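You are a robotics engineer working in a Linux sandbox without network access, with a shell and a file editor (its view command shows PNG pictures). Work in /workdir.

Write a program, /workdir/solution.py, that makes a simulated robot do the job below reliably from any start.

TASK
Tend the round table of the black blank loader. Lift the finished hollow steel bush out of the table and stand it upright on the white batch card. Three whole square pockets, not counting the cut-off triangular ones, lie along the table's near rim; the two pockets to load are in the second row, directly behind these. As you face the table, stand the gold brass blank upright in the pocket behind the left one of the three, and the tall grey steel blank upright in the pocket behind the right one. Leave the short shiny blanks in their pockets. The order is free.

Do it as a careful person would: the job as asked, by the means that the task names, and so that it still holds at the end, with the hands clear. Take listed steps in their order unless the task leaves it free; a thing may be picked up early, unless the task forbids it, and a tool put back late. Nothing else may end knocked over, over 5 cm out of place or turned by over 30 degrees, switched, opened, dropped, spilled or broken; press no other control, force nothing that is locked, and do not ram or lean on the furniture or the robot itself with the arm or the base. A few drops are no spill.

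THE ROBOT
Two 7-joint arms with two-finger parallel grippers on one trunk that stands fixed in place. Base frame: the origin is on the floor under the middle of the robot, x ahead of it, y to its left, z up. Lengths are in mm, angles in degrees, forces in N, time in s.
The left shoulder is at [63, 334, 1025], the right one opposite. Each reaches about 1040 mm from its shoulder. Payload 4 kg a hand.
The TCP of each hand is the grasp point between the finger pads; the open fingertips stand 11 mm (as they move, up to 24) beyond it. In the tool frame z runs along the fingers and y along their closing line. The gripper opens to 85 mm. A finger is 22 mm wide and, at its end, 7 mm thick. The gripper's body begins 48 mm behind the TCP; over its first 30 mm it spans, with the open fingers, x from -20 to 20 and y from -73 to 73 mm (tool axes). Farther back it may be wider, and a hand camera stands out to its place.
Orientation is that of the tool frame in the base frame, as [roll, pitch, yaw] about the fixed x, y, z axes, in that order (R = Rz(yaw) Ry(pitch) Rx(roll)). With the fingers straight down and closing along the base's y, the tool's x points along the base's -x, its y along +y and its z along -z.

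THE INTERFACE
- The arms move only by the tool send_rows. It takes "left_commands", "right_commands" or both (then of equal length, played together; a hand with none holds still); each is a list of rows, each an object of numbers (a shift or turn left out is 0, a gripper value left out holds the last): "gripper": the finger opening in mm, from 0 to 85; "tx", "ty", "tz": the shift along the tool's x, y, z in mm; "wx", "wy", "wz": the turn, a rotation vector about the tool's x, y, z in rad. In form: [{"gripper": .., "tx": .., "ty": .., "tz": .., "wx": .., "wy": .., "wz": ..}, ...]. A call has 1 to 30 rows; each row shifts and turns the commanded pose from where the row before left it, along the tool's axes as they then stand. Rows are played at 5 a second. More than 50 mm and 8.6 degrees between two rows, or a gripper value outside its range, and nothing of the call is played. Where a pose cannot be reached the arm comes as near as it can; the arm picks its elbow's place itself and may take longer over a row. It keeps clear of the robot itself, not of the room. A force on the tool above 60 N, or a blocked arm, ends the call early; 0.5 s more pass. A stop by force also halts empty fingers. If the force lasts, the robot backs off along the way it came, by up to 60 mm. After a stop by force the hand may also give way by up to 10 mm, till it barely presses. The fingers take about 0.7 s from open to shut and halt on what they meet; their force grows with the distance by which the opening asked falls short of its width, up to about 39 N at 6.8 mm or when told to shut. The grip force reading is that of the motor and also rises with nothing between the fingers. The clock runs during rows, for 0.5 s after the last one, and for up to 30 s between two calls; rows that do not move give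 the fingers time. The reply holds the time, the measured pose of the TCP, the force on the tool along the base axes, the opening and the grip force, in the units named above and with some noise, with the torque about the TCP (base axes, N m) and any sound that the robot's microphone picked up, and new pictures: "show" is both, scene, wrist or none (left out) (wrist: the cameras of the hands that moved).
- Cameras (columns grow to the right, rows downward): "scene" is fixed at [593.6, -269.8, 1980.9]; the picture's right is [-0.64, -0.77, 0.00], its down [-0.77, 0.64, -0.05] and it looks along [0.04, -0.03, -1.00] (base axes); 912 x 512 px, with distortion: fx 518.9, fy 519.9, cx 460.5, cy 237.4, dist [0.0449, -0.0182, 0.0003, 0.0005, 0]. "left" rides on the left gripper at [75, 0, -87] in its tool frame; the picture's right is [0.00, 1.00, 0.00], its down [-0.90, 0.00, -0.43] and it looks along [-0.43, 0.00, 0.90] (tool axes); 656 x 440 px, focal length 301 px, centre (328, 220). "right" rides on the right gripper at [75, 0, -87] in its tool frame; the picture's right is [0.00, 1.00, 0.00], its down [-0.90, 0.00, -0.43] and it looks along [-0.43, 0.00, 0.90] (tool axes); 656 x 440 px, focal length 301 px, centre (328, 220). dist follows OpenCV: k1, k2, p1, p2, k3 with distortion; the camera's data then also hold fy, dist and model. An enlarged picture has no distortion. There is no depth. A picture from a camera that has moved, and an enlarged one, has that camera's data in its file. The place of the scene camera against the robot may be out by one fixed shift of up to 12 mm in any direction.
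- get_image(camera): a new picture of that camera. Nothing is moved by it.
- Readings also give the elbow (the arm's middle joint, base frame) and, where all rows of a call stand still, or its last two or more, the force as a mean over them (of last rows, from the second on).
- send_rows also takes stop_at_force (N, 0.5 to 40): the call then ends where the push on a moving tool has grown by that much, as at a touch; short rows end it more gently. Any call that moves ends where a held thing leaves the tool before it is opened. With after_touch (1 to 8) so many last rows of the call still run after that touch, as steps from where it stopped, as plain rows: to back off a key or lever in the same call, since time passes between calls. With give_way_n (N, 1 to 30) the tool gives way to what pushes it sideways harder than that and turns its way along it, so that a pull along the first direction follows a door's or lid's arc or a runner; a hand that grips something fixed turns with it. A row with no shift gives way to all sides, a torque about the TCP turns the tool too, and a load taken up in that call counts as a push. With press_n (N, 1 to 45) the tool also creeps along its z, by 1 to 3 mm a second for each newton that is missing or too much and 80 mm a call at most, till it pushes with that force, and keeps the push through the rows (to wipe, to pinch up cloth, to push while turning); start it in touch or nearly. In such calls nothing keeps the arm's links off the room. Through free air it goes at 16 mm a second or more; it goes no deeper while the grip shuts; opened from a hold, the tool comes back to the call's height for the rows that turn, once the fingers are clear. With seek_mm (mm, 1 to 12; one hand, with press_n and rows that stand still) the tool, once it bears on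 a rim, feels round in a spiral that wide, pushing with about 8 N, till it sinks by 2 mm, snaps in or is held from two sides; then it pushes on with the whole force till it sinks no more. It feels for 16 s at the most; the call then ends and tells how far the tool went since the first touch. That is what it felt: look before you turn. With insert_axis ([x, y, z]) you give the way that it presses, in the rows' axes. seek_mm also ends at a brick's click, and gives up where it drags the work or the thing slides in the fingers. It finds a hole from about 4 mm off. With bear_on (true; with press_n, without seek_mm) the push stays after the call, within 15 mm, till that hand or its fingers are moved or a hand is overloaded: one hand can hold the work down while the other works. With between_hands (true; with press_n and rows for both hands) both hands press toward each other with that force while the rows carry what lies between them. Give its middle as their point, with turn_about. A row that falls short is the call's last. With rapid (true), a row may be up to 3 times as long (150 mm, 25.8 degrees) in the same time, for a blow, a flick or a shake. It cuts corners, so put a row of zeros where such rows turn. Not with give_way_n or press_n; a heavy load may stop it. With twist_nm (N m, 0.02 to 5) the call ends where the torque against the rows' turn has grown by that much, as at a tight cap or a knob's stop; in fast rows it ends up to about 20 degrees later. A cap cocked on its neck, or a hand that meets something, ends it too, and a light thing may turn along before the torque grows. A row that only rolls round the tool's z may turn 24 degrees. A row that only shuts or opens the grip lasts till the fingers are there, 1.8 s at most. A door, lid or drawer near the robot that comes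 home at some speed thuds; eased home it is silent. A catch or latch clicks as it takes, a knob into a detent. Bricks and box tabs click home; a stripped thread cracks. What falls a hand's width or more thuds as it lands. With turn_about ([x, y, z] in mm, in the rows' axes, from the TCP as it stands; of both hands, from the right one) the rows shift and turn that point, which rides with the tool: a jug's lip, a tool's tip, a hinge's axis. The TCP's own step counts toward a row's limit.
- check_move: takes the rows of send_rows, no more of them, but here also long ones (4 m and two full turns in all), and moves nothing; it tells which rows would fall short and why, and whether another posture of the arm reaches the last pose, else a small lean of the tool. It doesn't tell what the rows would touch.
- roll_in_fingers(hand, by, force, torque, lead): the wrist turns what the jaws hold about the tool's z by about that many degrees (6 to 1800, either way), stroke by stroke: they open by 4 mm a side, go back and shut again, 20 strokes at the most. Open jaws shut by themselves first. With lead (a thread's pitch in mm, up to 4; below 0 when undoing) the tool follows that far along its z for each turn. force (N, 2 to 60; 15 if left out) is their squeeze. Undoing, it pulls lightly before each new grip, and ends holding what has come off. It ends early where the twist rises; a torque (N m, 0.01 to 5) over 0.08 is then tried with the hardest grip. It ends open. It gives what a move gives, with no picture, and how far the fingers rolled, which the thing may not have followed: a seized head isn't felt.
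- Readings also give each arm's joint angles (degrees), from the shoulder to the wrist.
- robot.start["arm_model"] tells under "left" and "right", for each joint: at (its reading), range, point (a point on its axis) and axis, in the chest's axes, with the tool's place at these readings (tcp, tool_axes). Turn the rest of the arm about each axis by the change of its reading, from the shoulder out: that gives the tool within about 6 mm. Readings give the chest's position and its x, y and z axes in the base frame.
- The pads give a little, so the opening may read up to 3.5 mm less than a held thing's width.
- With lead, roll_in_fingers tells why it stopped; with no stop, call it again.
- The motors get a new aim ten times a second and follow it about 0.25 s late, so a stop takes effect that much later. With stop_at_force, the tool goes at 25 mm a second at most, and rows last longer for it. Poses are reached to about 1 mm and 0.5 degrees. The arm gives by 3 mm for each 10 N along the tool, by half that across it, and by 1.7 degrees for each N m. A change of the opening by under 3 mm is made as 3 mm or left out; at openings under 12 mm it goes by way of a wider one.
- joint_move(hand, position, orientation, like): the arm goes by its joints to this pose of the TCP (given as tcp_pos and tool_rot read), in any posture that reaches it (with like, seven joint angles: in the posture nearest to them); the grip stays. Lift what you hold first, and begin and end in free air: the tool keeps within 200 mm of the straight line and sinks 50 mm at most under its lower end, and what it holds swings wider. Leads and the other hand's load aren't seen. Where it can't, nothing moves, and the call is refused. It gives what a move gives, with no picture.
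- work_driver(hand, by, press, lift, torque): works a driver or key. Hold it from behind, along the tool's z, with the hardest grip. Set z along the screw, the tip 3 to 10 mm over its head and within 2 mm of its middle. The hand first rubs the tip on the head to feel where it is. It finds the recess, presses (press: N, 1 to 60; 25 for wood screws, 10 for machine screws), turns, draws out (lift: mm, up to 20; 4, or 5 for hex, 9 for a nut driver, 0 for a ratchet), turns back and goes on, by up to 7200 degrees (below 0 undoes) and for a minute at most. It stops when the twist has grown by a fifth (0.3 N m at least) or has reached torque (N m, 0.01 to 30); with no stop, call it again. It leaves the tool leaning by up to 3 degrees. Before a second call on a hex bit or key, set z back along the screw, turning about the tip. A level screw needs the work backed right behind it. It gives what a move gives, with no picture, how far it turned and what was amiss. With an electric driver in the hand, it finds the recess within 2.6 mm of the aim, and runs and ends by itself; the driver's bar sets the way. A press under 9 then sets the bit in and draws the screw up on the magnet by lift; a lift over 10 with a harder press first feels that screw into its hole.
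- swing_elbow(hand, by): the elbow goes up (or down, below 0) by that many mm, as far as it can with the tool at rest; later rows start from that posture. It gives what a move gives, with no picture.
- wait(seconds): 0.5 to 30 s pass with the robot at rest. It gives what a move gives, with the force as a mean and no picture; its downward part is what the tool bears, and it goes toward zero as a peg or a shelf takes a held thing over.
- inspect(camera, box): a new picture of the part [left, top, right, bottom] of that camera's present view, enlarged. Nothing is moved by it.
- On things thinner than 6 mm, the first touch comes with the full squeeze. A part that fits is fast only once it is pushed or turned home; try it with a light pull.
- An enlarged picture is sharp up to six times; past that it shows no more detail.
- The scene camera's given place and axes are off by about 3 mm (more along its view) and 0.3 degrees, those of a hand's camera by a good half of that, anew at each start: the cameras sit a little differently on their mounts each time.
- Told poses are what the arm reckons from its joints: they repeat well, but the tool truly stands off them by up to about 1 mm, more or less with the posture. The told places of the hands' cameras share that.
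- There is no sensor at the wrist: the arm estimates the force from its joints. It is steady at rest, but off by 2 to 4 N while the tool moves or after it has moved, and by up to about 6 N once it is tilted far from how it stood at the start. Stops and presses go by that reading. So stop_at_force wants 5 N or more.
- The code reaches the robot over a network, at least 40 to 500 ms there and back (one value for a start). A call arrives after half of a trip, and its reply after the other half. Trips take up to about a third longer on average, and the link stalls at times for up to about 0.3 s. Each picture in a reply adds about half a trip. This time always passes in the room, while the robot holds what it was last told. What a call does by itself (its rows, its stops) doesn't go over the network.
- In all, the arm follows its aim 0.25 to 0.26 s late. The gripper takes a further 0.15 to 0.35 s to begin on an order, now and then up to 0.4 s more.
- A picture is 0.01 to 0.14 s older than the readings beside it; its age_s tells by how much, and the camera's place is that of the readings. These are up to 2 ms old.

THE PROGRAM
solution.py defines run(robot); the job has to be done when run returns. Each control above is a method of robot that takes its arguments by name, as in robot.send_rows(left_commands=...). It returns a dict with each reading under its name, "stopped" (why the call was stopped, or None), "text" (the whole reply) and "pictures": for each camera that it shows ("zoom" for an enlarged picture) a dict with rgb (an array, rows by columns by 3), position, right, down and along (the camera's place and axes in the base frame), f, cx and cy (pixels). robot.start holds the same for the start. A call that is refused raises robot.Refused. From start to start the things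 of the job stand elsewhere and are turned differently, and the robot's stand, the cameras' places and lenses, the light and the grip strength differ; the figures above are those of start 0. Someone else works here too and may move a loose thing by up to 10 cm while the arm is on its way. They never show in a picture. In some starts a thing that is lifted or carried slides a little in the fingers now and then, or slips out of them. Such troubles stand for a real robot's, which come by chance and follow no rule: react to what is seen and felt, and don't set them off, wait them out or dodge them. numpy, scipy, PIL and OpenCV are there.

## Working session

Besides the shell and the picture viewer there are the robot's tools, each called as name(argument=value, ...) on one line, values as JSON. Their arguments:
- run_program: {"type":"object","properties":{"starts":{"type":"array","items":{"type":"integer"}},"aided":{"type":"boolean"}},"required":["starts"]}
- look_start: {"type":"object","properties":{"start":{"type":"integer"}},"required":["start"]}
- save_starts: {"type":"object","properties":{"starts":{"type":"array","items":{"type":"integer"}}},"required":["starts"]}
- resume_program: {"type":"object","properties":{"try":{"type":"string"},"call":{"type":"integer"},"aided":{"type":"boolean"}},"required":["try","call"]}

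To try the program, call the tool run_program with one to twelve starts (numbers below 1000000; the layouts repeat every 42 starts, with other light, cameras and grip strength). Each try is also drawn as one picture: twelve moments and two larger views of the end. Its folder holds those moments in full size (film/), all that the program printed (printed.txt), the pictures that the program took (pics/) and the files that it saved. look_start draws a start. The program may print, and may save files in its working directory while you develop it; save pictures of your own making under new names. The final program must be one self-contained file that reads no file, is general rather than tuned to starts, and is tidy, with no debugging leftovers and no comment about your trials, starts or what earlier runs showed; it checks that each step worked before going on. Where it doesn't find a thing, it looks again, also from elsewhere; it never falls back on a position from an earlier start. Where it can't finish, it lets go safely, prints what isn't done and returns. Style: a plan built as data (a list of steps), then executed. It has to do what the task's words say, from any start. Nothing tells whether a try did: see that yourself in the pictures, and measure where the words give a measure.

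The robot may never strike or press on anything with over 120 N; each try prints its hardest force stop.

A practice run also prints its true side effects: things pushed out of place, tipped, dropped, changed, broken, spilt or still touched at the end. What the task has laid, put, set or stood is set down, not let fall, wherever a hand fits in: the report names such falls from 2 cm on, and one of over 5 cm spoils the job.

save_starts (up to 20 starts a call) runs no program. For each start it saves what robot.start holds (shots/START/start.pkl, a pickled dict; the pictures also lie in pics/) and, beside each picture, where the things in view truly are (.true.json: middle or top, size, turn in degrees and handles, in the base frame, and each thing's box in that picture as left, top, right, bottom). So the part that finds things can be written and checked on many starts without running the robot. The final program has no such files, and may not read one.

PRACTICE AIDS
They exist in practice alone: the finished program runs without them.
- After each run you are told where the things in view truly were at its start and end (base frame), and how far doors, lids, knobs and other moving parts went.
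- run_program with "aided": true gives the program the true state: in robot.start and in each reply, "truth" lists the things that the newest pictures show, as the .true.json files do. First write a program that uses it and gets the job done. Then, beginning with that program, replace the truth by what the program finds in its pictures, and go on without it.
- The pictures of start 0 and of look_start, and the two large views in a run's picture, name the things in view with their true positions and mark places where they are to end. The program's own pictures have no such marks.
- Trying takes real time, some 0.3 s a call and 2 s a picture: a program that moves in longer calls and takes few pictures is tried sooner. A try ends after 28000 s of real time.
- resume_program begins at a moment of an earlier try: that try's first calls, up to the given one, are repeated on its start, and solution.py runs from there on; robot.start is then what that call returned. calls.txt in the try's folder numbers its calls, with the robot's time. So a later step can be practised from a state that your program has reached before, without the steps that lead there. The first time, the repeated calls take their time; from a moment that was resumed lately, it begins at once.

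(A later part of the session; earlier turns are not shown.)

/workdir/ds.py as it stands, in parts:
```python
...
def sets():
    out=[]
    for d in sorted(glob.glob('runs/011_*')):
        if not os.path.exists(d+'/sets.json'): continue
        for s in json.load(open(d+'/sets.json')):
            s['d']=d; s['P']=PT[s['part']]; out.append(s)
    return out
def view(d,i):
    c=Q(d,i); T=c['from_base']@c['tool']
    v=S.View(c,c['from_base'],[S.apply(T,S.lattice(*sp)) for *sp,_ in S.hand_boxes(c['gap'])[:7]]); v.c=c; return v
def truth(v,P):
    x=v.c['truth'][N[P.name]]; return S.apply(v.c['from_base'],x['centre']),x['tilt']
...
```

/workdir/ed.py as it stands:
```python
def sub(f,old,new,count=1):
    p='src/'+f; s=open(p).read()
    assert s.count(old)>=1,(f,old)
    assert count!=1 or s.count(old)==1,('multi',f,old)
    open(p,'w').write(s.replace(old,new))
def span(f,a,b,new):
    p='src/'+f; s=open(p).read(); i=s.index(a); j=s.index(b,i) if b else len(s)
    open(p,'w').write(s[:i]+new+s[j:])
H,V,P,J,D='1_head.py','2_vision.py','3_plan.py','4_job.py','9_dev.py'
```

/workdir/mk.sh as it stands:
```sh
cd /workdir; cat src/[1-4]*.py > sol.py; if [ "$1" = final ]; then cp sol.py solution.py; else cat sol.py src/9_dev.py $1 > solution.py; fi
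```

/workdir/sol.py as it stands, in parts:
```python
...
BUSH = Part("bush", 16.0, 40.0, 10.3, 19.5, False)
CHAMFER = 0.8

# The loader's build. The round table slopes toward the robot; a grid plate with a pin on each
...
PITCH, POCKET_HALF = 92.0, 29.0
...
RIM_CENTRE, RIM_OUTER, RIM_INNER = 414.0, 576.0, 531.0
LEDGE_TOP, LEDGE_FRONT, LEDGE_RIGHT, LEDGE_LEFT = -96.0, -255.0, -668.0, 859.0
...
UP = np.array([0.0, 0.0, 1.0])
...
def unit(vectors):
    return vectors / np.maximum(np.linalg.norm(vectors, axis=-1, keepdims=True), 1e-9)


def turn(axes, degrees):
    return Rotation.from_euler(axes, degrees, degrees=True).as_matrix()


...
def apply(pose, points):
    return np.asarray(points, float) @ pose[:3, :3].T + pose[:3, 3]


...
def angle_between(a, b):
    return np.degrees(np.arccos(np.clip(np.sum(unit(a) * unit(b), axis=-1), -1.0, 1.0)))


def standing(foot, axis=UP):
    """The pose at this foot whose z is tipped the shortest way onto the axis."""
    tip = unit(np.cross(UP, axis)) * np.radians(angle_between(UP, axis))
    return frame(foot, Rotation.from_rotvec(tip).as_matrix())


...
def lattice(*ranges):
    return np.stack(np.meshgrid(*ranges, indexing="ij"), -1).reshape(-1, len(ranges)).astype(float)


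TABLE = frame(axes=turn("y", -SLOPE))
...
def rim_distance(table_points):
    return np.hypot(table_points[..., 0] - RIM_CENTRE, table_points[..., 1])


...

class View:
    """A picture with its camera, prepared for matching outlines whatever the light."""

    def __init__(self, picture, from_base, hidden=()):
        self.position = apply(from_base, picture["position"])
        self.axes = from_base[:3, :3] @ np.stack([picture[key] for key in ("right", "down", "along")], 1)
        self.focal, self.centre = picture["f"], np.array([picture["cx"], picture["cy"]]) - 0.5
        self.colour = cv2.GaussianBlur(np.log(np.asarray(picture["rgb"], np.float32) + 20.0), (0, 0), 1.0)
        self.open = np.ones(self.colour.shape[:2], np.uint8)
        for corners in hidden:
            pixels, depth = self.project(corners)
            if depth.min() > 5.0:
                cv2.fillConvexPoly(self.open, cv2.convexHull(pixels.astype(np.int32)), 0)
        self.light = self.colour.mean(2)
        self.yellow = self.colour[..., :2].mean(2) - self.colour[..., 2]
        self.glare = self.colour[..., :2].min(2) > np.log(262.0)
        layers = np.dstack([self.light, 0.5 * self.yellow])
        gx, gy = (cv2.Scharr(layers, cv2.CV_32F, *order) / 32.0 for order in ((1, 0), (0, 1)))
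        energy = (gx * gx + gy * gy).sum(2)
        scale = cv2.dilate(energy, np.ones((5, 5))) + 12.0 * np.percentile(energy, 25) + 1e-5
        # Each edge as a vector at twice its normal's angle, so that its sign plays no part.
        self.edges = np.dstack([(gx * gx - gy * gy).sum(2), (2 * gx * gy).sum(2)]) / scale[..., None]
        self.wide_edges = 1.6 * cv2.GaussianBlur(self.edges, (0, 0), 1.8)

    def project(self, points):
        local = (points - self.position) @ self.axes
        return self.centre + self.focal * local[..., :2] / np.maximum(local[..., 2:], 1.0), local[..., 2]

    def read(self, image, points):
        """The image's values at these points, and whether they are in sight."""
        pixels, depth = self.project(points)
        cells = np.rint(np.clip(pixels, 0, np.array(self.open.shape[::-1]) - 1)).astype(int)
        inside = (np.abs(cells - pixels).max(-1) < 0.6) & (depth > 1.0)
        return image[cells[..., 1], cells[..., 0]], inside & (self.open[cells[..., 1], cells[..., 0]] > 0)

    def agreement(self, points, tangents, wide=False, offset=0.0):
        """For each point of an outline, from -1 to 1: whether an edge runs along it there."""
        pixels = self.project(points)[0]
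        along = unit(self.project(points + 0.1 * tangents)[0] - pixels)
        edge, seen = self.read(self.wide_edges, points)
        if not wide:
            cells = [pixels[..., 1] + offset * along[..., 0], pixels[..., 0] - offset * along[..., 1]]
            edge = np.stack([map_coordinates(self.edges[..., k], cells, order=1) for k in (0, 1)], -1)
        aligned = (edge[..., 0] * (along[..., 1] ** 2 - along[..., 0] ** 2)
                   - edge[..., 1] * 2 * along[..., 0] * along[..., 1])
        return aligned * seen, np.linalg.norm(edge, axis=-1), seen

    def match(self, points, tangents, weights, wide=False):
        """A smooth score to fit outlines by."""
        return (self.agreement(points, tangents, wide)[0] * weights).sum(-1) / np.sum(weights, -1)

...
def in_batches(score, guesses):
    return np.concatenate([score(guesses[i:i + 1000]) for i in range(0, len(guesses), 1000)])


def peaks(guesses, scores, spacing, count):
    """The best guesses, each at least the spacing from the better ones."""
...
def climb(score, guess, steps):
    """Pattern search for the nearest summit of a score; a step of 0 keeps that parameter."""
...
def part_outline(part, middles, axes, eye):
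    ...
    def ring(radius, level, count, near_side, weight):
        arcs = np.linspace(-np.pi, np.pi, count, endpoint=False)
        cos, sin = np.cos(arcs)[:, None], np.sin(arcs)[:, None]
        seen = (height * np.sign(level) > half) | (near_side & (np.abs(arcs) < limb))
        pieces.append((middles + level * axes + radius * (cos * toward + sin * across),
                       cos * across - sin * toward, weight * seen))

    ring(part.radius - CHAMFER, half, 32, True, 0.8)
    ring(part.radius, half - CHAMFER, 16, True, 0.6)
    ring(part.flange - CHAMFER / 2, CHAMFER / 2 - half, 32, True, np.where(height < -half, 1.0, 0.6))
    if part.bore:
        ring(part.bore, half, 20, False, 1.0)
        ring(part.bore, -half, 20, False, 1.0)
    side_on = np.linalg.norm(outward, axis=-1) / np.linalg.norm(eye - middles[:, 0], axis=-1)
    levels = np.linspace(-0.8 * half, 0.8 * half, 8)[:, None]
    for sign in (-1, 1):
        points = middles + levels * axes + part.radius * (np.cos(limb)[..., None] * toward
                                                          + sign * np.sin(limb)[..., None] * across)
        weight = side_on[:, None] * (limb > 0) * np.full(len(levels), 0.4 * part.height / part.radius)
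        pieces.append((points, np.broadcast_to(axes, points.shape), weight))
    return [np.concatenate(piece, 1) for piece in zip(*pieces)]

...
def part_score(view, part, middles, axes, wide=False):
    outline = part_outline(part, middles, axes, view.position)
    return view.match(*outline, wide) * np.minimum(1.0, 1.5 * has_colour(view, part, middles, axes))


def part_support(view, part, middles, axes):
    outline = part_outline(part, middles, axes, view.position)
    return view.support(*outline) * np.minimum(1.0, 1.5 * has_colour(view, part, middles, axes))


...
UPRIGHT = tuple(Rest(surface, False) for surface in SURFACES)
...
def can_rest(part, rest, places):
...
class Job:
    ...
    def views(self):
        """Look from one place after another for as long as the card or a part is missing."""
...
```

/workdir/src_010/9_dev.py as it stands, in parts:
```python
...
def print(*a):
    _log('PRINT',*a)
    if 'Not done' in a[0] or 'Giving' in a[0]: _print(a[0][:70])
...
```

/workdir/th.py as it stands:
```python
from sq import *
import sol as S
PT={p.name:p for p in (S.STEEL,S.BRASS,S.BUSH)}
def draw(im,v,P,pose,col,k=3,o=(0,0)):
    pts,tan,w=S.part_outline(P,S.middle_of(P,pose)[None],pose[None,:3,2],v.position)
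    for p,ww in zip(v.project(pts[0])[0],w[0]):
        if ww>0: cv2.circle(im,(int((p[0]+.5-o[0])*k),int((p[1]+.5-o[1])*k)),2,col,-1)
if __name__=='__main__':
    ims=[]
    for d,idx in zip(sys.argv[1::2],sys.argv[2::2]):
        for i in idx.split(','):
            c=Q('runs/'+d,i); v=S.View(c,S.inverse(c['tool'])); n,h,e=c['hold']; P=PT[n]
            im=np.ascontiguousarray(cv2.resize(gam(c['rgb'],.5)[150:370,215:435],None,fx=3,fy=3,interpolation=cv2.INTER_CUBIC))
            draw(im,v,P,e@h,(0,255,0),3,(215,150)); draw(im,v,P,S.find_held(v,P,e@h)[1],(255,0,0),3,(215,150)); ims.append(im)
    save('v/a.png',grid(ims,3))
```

View /workdir/v/a.png

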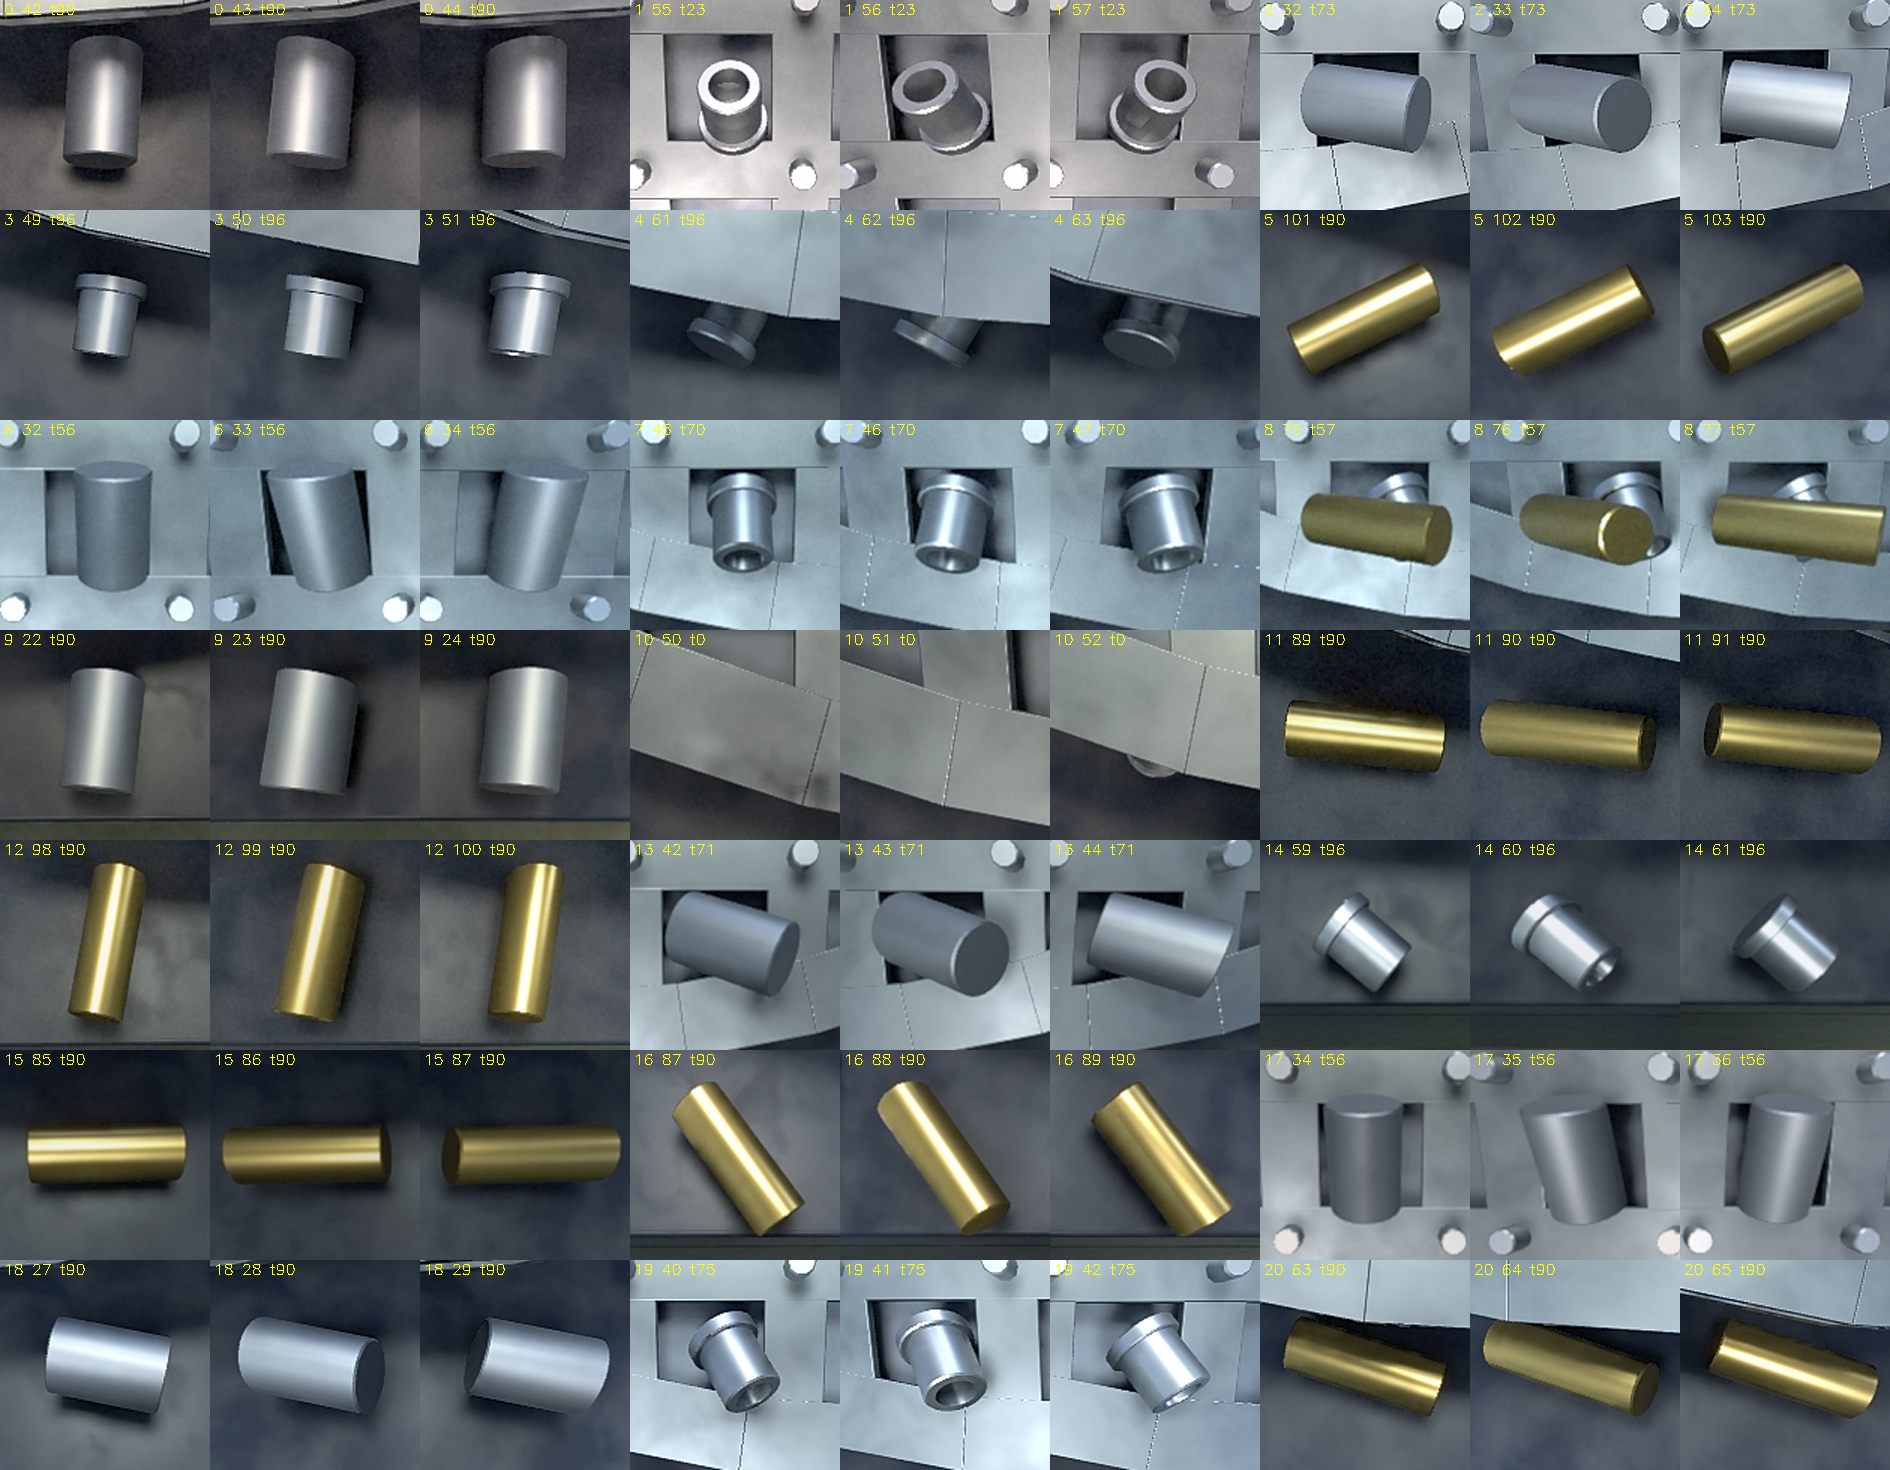

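```bash
cd /workdir && cat > /tmp/e.py <<'EOF'
import sys; sys.path.insert(0,'/workdir')
from ed import *
sub(H,'CHAMFER = 0.8\n','CHAMFER, FLANGE_HEIGHT = 0.8, 7.0\n')
sub(V,'''        self.wide_edges = 1.6 * cv2.GaussianBlur(self.edges, (0, 0), 1.8)
''','''        self.wide_edges = 1.6 * cv2.GaussianBlur(self.edges, (0, 0), 1.8)
        self.shading = cv2.GaussianBlur(self.edges, (0, 0), 5.0)
''')
span(V,'    def agreement(self','    def match(self','''    def direction(self, points, tangents):
        pixels = self.project(points)[0]
        return pixels, unit(self.project(points + 0.1 * tangents)[0] - pixels)

    def agreement(self, points, tangents, wide=False, offset=0.0):
        """For each point of an outline, from -1 to 1: whether an edge runs along it there."""
        pixels, along = self.direction(points, tangents)
        edge, seen = self.read(self.wide_edges, points)
        if not wide:
            cells = [pixels[..., 1] + offset * along[..., 0], pixels[..., 0] - offset * along[..., 1]]
            edge = np.stack([map_coordinates(self.edges[..., k], cells, order=1) for k in (0, 1)], -1)
        return alignment(edge, along) * seen, np.linalg.norm(edge, axis=-1), seen

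    def streaks(self, points, tangents):
        """From -1 to 1: whether the shading round each point runs along its tangent, as on a cylinder."""
        shading, seen = self.read(self.shading, points)
        return alignment(shading, self.direction(points, tangents)[1]) * seen

''')
sub(V,'''class View:''','''def alignment(edges, along):
    return edges[..., 0] * (along[..., 1] ** 2 - along[..., 0] ** 2) - edges[..., 1] * 2 * along[..., 0] * along[..., 1]


class View:''')
sub(V,'''        ring(part.bore, -half, 20, False, 1.0)
''','''        ring(part.flange, FLANGE_HEIGHT - half, 20, True, 0.5)
''')
sub(V,'''        seen = (height * np.sign(level) > half) | (near_side & (np.abs(arcs) < limb))''',
'''        seen = (height * np.round(level / half * 0.6) > half) | (near_side & (np.abs(arcs) < limb))''')
EOF
python /tmp/e.py; sh mk.sh; cat > w1.py <<'EOF'
from ds import *
import time
from sol import *
def tumbled_guesses(view, part, near, reach, count):
    step = np.clip(np.linalg.norm(view.position - near) * 4.0 / view.focal, 3.0, 6.0)
    spots = lattice(np.arange(max(near[0] - reach, LEDGE_FRONT), min(near[0] + reach, PITCH), step), np.arange(near[1] - reach, near[1] + reach, step), [0])
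    ledge = spots[can_rest(part, UPRIGHT[0], spots)] + (0, 0, LEDGE_TOP + (part.radius + part.flange) / 2)
    table = apply(TABLE, spots[rim_distance(spots) < RIM_OUTER] + (0, 0, 20 + part.height / 5))
    out=[]
    for middles, tilts, surf in ((ledge,[90],np.eye(3)),(table,np.arange(10,95,12),TABLE[:3,:3])):
        axes=np.array([surf@turn('yz',(t,h))[:,2] for t in tilts for h in np.arange(0,360 if part.bore or t<90 else 180,11/np.sin(np.radians(t)))])
        yellow,seen=view.read(view.yellow,middles); middles=middles[seen&(((yellow>.25)==part.gold)|view.read(view.glare,middles)[0])]
        if not len(middles): continue
        st=view.streaks(middles[:,None],axes[None]); end_on=unit(view.position-middles)@axes.T>0.85
        i,j=np.nonzero((st>0.25)|end_on)
        g=np.c_[middles[i],axes[j]]
        if len(g): out.append((g,in_batches(lambda b: part_score(view,part,b[:,:3],b[:,3:],True),g)))
    if not out: return [],0
    g,s=[np.concatenate(x) for x in zip(*out)]
    return peaks(g,s,(8,8,8,.3,.3,.3),count),len(g)
def fit(views,part,g):
    side=standing(g[:3],g[3:])[:3,:2].T
    poses=lambda m:(g[:3]+m[:,:3],unit(g[3:]+m[:,3:]@side))
    score=lambda m,wide=False: np.mean([part_score(v,part,*poses(m),wide) for v in views],0)
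    m=np.c_[np.arange(-20,21,2)[:,None]*unit(g[:3]-views[0].position),np.zeros((21,2))]
    m=m[np.argmax(score(m,True))]
    m=climb(lambda b:score(b,True),m,(2,2,2,.08,.08))[1]
    val,m=climb(score,m,(.7,.7,.7,.03,.03))
    mid,ax=poses(m[None])
    return val,[part_support(v,part,mid,ax)[0] for v in views],[v.streaks(mid+ax*np.array([-.2,0,.2])[:,None]*part.height,ax).mean() for v in views],mid[0],ax[0]
def one(a):
    n,s=a; P=s['P']; vs=[view(s['d'],i) for i in s['near']]; c,t=truth(vs[0],P); o=f'{n} {P.name} {c} {t}\n'
    for i in s['far']:
        v=view(s['d'],i); ahead=v.position+v.axes[:,2]*(v.position[2]+50)/-v.axes[2,2]; t0=time.time()
        G,k=tumbled_guesses(v,P,ahead,330,6)
        o+=f'   far {i} n{k} {time.time()-t0:.0f}s '+' '.join('%s%.2f/%.2f'%('*' if np.linalg.norm(g[:3]-c)<14 else '',part_score(v,P,g[None,:3],g[None,3:],True)[0],v.streaks(g[:3],g[3:])) for g in G)+'\n'
    t0=time.time(); G,k=tumbled_guesses(vs[0],P,np.array(s['lead']),60,3)
    for g in G:
        val,sup,st,mid,ax=fit(vs,P,g); o+=f'   near n{k} {time.time()-t0:.0f}s {val:.2f} sup {np.array(sup)*100} st {np.array(st)*100} err {mid-c} tilt {angle_between(ax,UP):.0f}\n'
    return o
if __name__=='__main__':
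    from multiprocessing import Pool
    for r in Pool(2).imap(one,list(enumerate(sets()))): print(r,end='',flush=True)
EOF
OMP_NUM_THREADS=1 timeout 560 python w1.py
```

```text
0 steel blank [-182.9  -46.7  -76. ] 90
   far 40 n187153 5s 0.40/-0.00 *0.39/0.55 0.39/-0.07 0.39/-0.10 0.36/-0.20 0.36/0.00
   far 41 n61632 2s *0.35/0.50 *0.33/0.58 0.31/0.60 0.29/-0.00 0.27/0.59 0.26/0.34
   far 45 n44913 1s 0.27/-0.01 0.23/-0.05 0.21/0.02 0.21/-0.01 0.21/0.01 0.21/-0.01
   near n4354 1s 0.20 sup [50.5 10.4 30.2] st [ 12.4  -0.1 -21.6] err [ -2.9 -39.1 -21.2] tilt 92
   near n4354 1s 0.58 sup [76.5 78.6 76.9] st [46.  55.  54.4] err [-0.3  1.6 -0.1] tilt 90
   near n4354 2s 0.19 sup [47.1 10.8 37.3] st [ 32.   27.  -12.6] err [  7.4 -42.1 -19.6] tilt 95
1 bush [-16.1  82.5  25. ] 23
   far 53 n192002 6s 0.34/0.26 0.31/0.28 0.30/-0.02 0.30/0.00 0.30/0.25 0.29/-0.01
   far 54 n64242 2s 0.35/0.28 0.28/0.50 0.28/0.31 0.25/0.50 0.24/0.00 0.24/0.26
   far 58 n46862 2s 0.22/0.38 0.21/0.38 0.20/-0.02 0.20/0.04 0.17/0.02 0.17/0.00
   near n37810 2s 0.59 sup [93.1 90.  86.1] st [-19.1  -9.2 -14.4] err [-0.4  2.1 -1. ] tilt 23
   near n37810 2s 0.28 sup [53.6 51.8 27.4] st [ -6.7  11.1 -14.2] err [11.5 10.5  3.7] tilt 29
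   near n37810 3s 0.59 sup [93.1 90.  86.1] st [-19.1  -9.2 -14.4] err [-0.4  2.2 -1. ] tilt 22
2 steel blank [-96.6 -95.4   4. ] 73
   far 30 n191474 5s 0.42/-0.01 0.42/-0.01 *0.42/0.28 0.41/-0.00 0.41/0.03 0.41/-0.02
   far 31 n67123 2s *0.38/0.72 *0.38/0.32 0.32/0.32 0.28/0.03 0.28/0.00 *0.28/0.43
   far 35 n45827 1s 0.35/0.28 0.30/0.00 0.28/-0.01 0.27/0.06 0.24/0.07 0.23/0.04
   near n36216 1s 0.16 sup [21.8  9.6 14.8] st [22.2 10.6 13.5] err [-27.8  -0.1 -14.6] tilt 15
   near n36216 2s 0.22 sup [29.7 23.6 29.6] st [ 9.9 -2.8 17.1] err [ 7.6 -4.5 -8.9] tilt 10
   near n36216 2s 0.23 sup [27.  11.4 44.5] st [13.1  8.2 28.8] err [7.9 6.7 3.3] tilt 31
3 bush [-168.2  139.4  -78. ] 96
   far 47 n202463 7s 0.39/0.26 0.36/-0.00 0.36/0.04 0.36/0.31 0.33/0.04 0.33/0.30
   far 48 n71442 2s 0.29/0.31 0.28/0.25 0.28/0.47 0.26/-0.16 0.26/0.30 0.25/0.25
   far 52 n50820 2s *0.27/0.27 *0.23/0.29 0.23/0.43 0.22/0.06 0.22/-0.04 0.21/0.43
   near n13834 1s 0.27 sup [62.4 16.2 27. ] st [36.1 11.  -2.2] err [ -5.9 -28.8 -13.4] tilt 91
   near n13834 2s 0.27 sup [63.6 16.9 27.9] st [36.   9.1 -2.3] err [ -6.1 -28.7 -13.3] tilt 91
   near n13834 3s 0.24 sup [58.8 26.2 25. ] st [ 27.3   2.9 -36.2] err [-2.8 22.8 13.9] tilt 91
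4 bush [-144.2   97.9  -78. ] 96
   far 59 n196152 7s 0.49/0.28 0.38/0.27 0.36/0.28 0.36/-0.03 0.34/0.26 0.34/-0.09
   far 60 n66438 2s 0.34/0.00 0.33/0.04 0.32/0.28 0.31/-0.32 0.31/-0.09 0.30/-0.07
   far 64 n51413 2s 0.26/0.43 0.26/-0.06 0.25/0.06 0.23/0.27 0.22/0.26 0.22/0.02
   near n20892 1s 0.19 sup [73.7 12.2 12.9] st [  3.6 -23.5 -21.2] err [36.4 -9.4 90.8] tilt 79
   near n20892 2s 0.29 sup [23.7 26.4 70.2] st [ 4.5 -5.2 -1.8] err [50.1 -7.6 56.5] tilt 55
   near n20892 3s 0.18 sup [28.1 36.2 22.8] st [ 5.6 -0.5 -3.2] err [44.8 -7.6 65.9] tilt 52
5 brass blank [-199.2  193.   -81. ] 90
   far 99 n1051 0s 0.17/-0.00 0.16/0.00 0.11/-0.07 0.11/-0.01 0.11/-0.03 0.10/-0.07
   far 100 n740 0s *0.48/0.42 *0.33/0.49 *0.28/0.33 *0.26/0.36 *0.21/0.42 0.18/0.45
   far 104 n1780 0s *0.52/0.44 *0.34/0.38 0.30/0.43 *0.30/0.44 *0.22/0.36 0.22/0.40
   near n890 0s 0.43 sup [66.2 70.3 64.5] st [43.  43.6 39.5] err [ -5.3   3.3 -15.7] tilt 80
   near n890 1s 0.41 sup [79.1 65.9 62.4] st [45.9 41.2 41.1] err [-5.2 -0.4 -7.1] tilt 88
   near n890 1s 0.43 sup [61.6 73.3 68.9] st [43.5 42.6 39.6] err [ -4.9   3.5 -14.3] tilt 78
6 steel blank [ -8.1 -96.1  28. ] 56
   far 30 n187177 4s 0.38/-0.17 0.38/-0.01 0.37/-0.01 0.37/0.01 0.36/-0.05 0.36/-0.12
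   far 31 n61485 2s 0.28/-0.00 0.26/0.03 0.26/0.33 0.25/0.01 0.25/0.00 0.24/0.03
   far 35 n44433 1s 0.25/-0.01 0.23/0.03 0.22/0.03 0.22/-0.01 0.21/0.00 0.21/-0.09
   near n37060 1s 0.41 sup [76.  62.  67.4] st [25.1 53.6 46.8] err [-0.2 -3.9 -0.2] tilt 57
   near n37060 2s 0.35 sup [77.4 69.8 66.2] st [24.2 50.4 49.5] err [-0.5 -4.3 -9. ] tilt 110
   near n37060 2s 0.31 sup [65.7 69.8 66.6] st [24.2 50.5 49.7] err [-0.7 -4.3 -8.9] tilt 70
7 bush [-98.  97.   2.] 70
   far 43 n200079 7s 0.42/0.30 0.40/0.28 0.32/0.31 0.30/0.25 0.30/-0.01 0.30/0.29
   far 44 n65254 2s 0.33/0.03 *0.32/-0.09 0.29/0.32 0.29/-0.15 0.29/-0.17 0.27/-0.07
   far 48 n47102 2s *0.28/0.43 *0.26/-0.25 *0.24/0.21 *0.24/-0.03 *0.23/-0.41 0.23/0.16
   near n33076 2s 0.49 sup [80.9 77.7 76. ] st [16.6 23.5 17.7] err [14.1  7.4 -9.9] tilt 68
   near n33076 2s 0.46 sup [79.7 79.8 75.1] st [34.5 24.8 22.1] err [ 7.6 -3.9  8.2] tilt 68
   near n33076 3s 0.44 sup [77.9 72.8 59.5] st [28.2 30.6 22.6] err [  6.8 -15.    9.6] tilt 68
8 brass blank [-107.  100.   25.] 57
   far 73 n3493 0s 0.33/0.30 0.24/0.02 0.23/-0.13 0.23/0.27 0.22/-0.15 0.22/0.28
   far 74 n4385 0s 0.27/0.36 0.20/0.31 0.18/0.28 0.17/0.37 0.16/-0.05 0.15/0.33
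   far 78 n6110 0s 0.30/0.28 0.29/0.27 0.28/0.24 0.26/0.22 0.25/0.31 0.25/0.36
   near n8758 1s 0.36 sup [79.8 50.9 57.1] st [27.7  1.8 19.3] err [  1.6  -5.8 -18.6] tilt 97
   near n8758 1s 0.32 sup [66.3 44.7 59.6] st [27.5  2.3 18.7] err [  0.9  -6.9 -15. ] tilt 80
   near n8758 1s 0.53 sup [77.7 75.5 82.1] st [28.1  6.1 16.4] err [-0.4 -4.  -1.5] tilt 57
9 steel blank [-211.1  -84.9  -76. ] 90
   far 20 n192503 5s *0.47/0.59 *0.46/0.65 *0.45/0.65 0.44/0.00 *0.44/0.67 *0.43/0.67
   far 21 n63281 2s 0.41/0.65 *0.41/0.66 0.41/0.41 *0.41/0.61 0.34/0.53 0.31/-0.01
   far 25 n45772 1s 0.26/-0.00 0.25/0.21 0.24/-0.00 0.24/-0.13 0.23/0.18 0.23/0.03
   near n5350 1s 0.43 sup [75.4 76.4 78.2] st [40.1 49.7 41.1] err [-13.7   1.3 -17.8] tilt 90
   near n5350 1s 0.46 sup [66.  80.1 69.8] st [44.5 51.9 20. ] err [-16.3 -13.1  14.6] tilt 90
   near n5350 2s 0.41 sup [63.  61.8 63.5] st [33.5 20.4 37.7] err [-16.3  17.1  13.1] tilt 90
10 bush [-104.  183.  -76.] 0
   far 48 n195183 7s 0.43/0.34 0.38/0.28 0.36/-0.02 0.35/0.03 0.35/-0.00 0.35/0.30
   far 49 n70522 2s 0.34/0.60 0.31/0.27 0.29/0.31 0.27/-0.03 0.26/-0.01 0.26/0.00
   far 53 n50003 2s 0.25/-0.06 0.23/0.28 0.22/0.05 0.22/0.03 0.21/0.41 0.21/0.02
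   near n32375 2s 0.18 sup [32.5 30.4 12.4] st [0.6 1.6 1.1] err [  9.6 -83.6  73. ] tilt 29
   near n32375 2s 0.14 sup [62.1 18.4  1.4] st [14.5 -0.6  0.3] err [-26.3 -54.1  67.2] tilt 93
   near n32375 3s 0.27 sup [30.  72.3 31.7] st [1.1 1.8 1.4] err [ 14.1 -85.2  61.9] tilt 71
11 brass blank [-169.3  182.6  -81. ] 90
   far 87 n487 0s *0.20/0.27 0.18/0.31 *0.16/0.37 0.15/0.29 0.13/0.42 *0.12/0.32
   far 88 n690 0s *0.43/0.38 *0.27/0.56 *0.27/0.35 0.22/0.55 *0.21/0.44 *0.18/0.30
   far 92 n2312 0s *0.52/0.45 *0.34/0.39 *0.30/0.37 *0.29/0.41 *0.28/0.43 *0.18/0.27
   near n794 0s 0.49 sup [84.5 86.1 87.5] st [39.9 36.5 40.9] err [-0.8  0.1  1.3] tilt 90
   near n794 1s 0.40 sup [70.3 62.  66.1] st [42.  46.  44.9] err [-4.4  0.8  0.7] tilt 90
   near n794 1s 0.40 sup [69.3 62.7 66.9] st [41.9 46.  44.5] err [-4.3  0.7  0.7] tilt 90
12 brass blank [-204.7  112.2  -81. ] 90
   far 96 n2047 0s *0.34/0.40 *0.34/0.52 *0.33/0.41 *0.29/0.50 *0.28/0.48 0.25/0.52
   far 97 n805 0s *0.47/0.48 *0.41/0.48 *0.39/0.46 *0.34/0.56 *0.31/0.50 *0.30/0.53
   far 101 n6948 0s *0.34/0.39 *0.28/0.38 *0.22/0.40 *0.21/0.33 0.20/0.40 0.16/0.33
   near n941 0s 0.41 sup [72.2 66.8 80.3] st [37.7 43.9 41. ] err [-11.1   1.6 -10.4] tilt 95
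   near n941 1s 0.29 sup [53.7 60.4 48.3] st [41.5 50.7 43.9] err [-10.3 -10.1  -0.9] tilt 98
   near n941 1s 0.52 sup [78.2 85.1 81.9] st [40.1 44.5 42.5] err [ 0.4 -1.1 -2.8] tilt 89
13 steel blank [ -97.3 -103.8    6. ] 71
   far 40 n191019 5s 0.45/-0.00 0.44/0.01 0.44/-0.06 0.43/-0.14 0.42/-0.01 0.42/0.01
   far 41 n67317 2s *0.39/0.60 0.37/0.30 *0.36/0.38 0.30/-0.01 0.29/0.02 0.28/-0.14
   far 45 n42104 1s *0.46/0.00 0.46/0.00 0.45/0.00 *0.36/0.00 *0.35/-0.00 0.34/-0.07
   near n35615 1s 0.27 sup [80.6 59.1 35.5] st [40.5 -2.5 43.2] err [  4.8   5.6 -11.2] tilt 92
   near n35615 2s 0.56 sup [90.1 86.3 83.3] st [42.  -2.8 36.5] err [0.4 1.4 1.7] tilt 71
   near n35615 2s 0.20 sup [60.8 34.3 31.5] st [38.3 -1.  35.9] err [ 12.9   4.4 -18.9] tilt 88
14 bush [-227.3   78.3  -78. ] 96
   far 57 n196645 7s 0.45/0.31 0.37/0.29 0.37/-0.01 0.35/0.04 0.35/-0.01 0.34/0.28
   far 58 n74722 2s 0.50/0.27 0.32/0.22 *0.30/0.31 0.29/-0.01 0.28/0.30 0.27/0.33
   far 62 n51008 2s *0.25/0.41 0.23/-0.09 0.22/0.07 0.22/0.27 0.21/0.04 0.21/0.29
   near n2673 1s 0.31 sup [69.5 42.  54. ] st [36.2 32.8 41.6] err [-3.9  3.9  2.3] tilt 95
   near n2673 1s 0.26 sup [42.5 53.6 69.2] st [36.9 17.2 37. ] err [ -1.6   3.6 -13.1] tilt 95
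   near n2673 2s 0.28 sup [44.4 45.2 54.1] st [35.4 15.7 45.5] err [-4.8  0.5 -6.8] tilt 87
15 brass blank [-196.3  -27.7  -81. ] 90
   far 83 n464 0s *0.47/0.46 *0.36/0.41 *0.33/0.45 *0.28/0.40 *0.28/0.28 *0.28/0.36
   far 84 n799 0s *0.57/0.45 *0.31/0.30 *0.29/0.46 *0.28/0.31 *0.27/0.37 0.23/0.45
   far 88 n347 0s *0.35/0.42 *0.30/0.43 0.25/0.26 *0.24/0.37 *0.18/0.41 0.17/0.28
   near n1012 0s 0.45 sup [83.8 63.7 57.7] st [39.4 53.6 54.4] err [-6.3  0.8  0.2] tilt 90
   near n1012 1s 0.45 sup [83.8 62.5 58.6] st [39.3 53.6 54.4] err [-5.8  0.9 -1. ] tilt 89
   near n1012 1s 0.45 sup [83.8 62.5 58.3] st [39.3 53.6 54.4] err [-5.8  0.9 -1. ] tilt 89
16 brass blank [-215.1  222.7  -81. ] 90
   far 85 n1427 0s 0.17/0.00 0.17/0.00 0.16/0.06 0.15/-0.00 0.14/-0.03 0.13/-0.06
   far 86 n540 0s *0.40/0.37 *0.25/0.43 *0.20/0.26 *0.18/0.31 0.17/0.29 0.14/0.27
   far 90 n6388 0s *0.51/0.26 0.31/0.31 *0.29/0.26 *0.23/0.31 *0.22/0.28 0.21/0.44
   near n678 0s 0.41 sup [89.5 69.  76.4] st [26.1 36.9 35.7] err [-2.8  0.5 -0.5] tilt 84
   near n678 1s 0.53 sup [89.5 79.6 74.4] st [31.9 37.8 37.8] err [-2.7 -0.8  2.6] tilt 88
   near n678 1s 0.42 sup [89.9 69.5 72.3] st [26.3 37.2 35. ] err [-2.   0.8 -1.8] tilt 83
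17 steel blank [ -7.9 -91.1  28. ] 56
   far 32 n193922 5s 0.43/-0.18 0.41/0.02 0.41/-0.06 0.40/0.01 0.39/-0.09 *0.39/0.66
   far 33 n63283 2s 0.28/-0.00 0.27/0.01 0.26/0.36 0.25/0.06 0.25/-0.31 0.24/-0.11
   far 37 n46795 1s 0.33/0.27 0.30/-0.02 0.29/0.08 0.28/0.06 0.25/-0.42 0.24/0.04
   near n40724 1s 0.28 sup [73.8 32.  64.8] st [35.  43.9 46.8] err [-2.6  3.5  8.4] tilt 108
   near n40724 2s 0.29 sup [78.8 31.1 61.7] st [34.9 44.1 47. ] err [-2.6  3.5  8.3] tilt 73
   near n40724 2s 0.29 sup [54.9 51.8 36.9] st [39.5 54.6 44.4] err [ -4.6 -10.4   4.5] tilt 106
18 steel blank [-186.8  -99.9  -76. ] 90
   far 25 n194954 5s 0.46/-0.15 0.45/0.00 0.42/-0.17 0.42/-0.00 0.42/-0.21 0.41/0.03
   far 26 n63822 2s *0.38/0.38 *0.38/0.51 *0.27/0.25 0.24/-0.00 0.24/-0.05 0.24/-0.12
   far 30 n45868 1s 0.29/-0.00 0.27/0.07 0.24/0.03 0.24/0.02 0.23/0.06 0.23/-0.02
   near n3482 0s 0.40 sup [83.8 48.2 51.7] st [66.5 53.2 61.1] err [-7.5 -0.5  0.7] tilt 91
   near n3482 1s 0.40 sup [83.8 48.2 53.9] st [66.5 53.2 61.1] err [-7.5 -0.5  0.8] tilt 91
   near n3482 1s 0.32 sup [57.6 57.6 55.7] st [37.7 21.  23.1] err [ 2.8 -2.6  3.2] tilt 91
19 bush [-101.    77.7    1. ] 75
   far 38 n201760 7s 0.39/-0.04 0.38/0.34 0.37/0.26 0.36/0.04 0.36/0.44 0.35/0.25
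   far 39 n68515 2s *0.34/-0.22 0.31/0.28 0.27/0.42 0.27/0.15 0.27/-0.20 0.27/-0.24
   far 43 n50481 2s 0.30/0.27 *0.29/0.38 *0.22/0.33 0.21/0.26 *0.21/0.28 *0.20/0.39
   near n32851 2s 0.20 sup [44.3 24.2 25.5] st [ -0.5 -25.3 -11. ] err [ 11.5  26.  -19.1] tilt 24
   near n32851 2s 0.18 sup [32.3 32.8 31.6] st [-13.9 -29.3 -17.6] err [ 19.   21.7 -30.4] tilt 31
   near n32851 3s 0.20 sup [43.5 25.1 25.5] st [ -0.7 -25.3 -11. ] err [ 11.4  26.  -19.1] tilt 24
20 brass blank [-163.    78.3  -81. ] 90
   far 61 n2537 0s *0.32/0.39 *0.26/0.48 *0.24/0.32 *0.21/0.36 0.17/0.07 0.16/0.06
   far 62 n962 0s *0.42/0.46 *0.38/0.30 *0.33/0.36 *0.29/0.38 *0.21/0.29 *0.21/0.35
   far 66 n8585 0s *0.43/0.46 0.32/0.48 *0.30/0.38 *0.29/0.30 *0.23/0.42 *0.23/0.46
   near n843 0s 0.43 sup [82.9 66.8 71.9] st [44.  38.4 42.4] err [-1.9 -0.5  1.8] tilt 91
   near n843 1s 0.43 sup [83.9 67.8 71.1] st [44.  38.5 42.4] err [-1.9 -0.4  1.9] tilt 91
   near n843 1s 0.43 sup [82.9 66.8 71.1] st [44.  38.4 42.4] err [-1.8 -0.4  1.8] tilt 91
```

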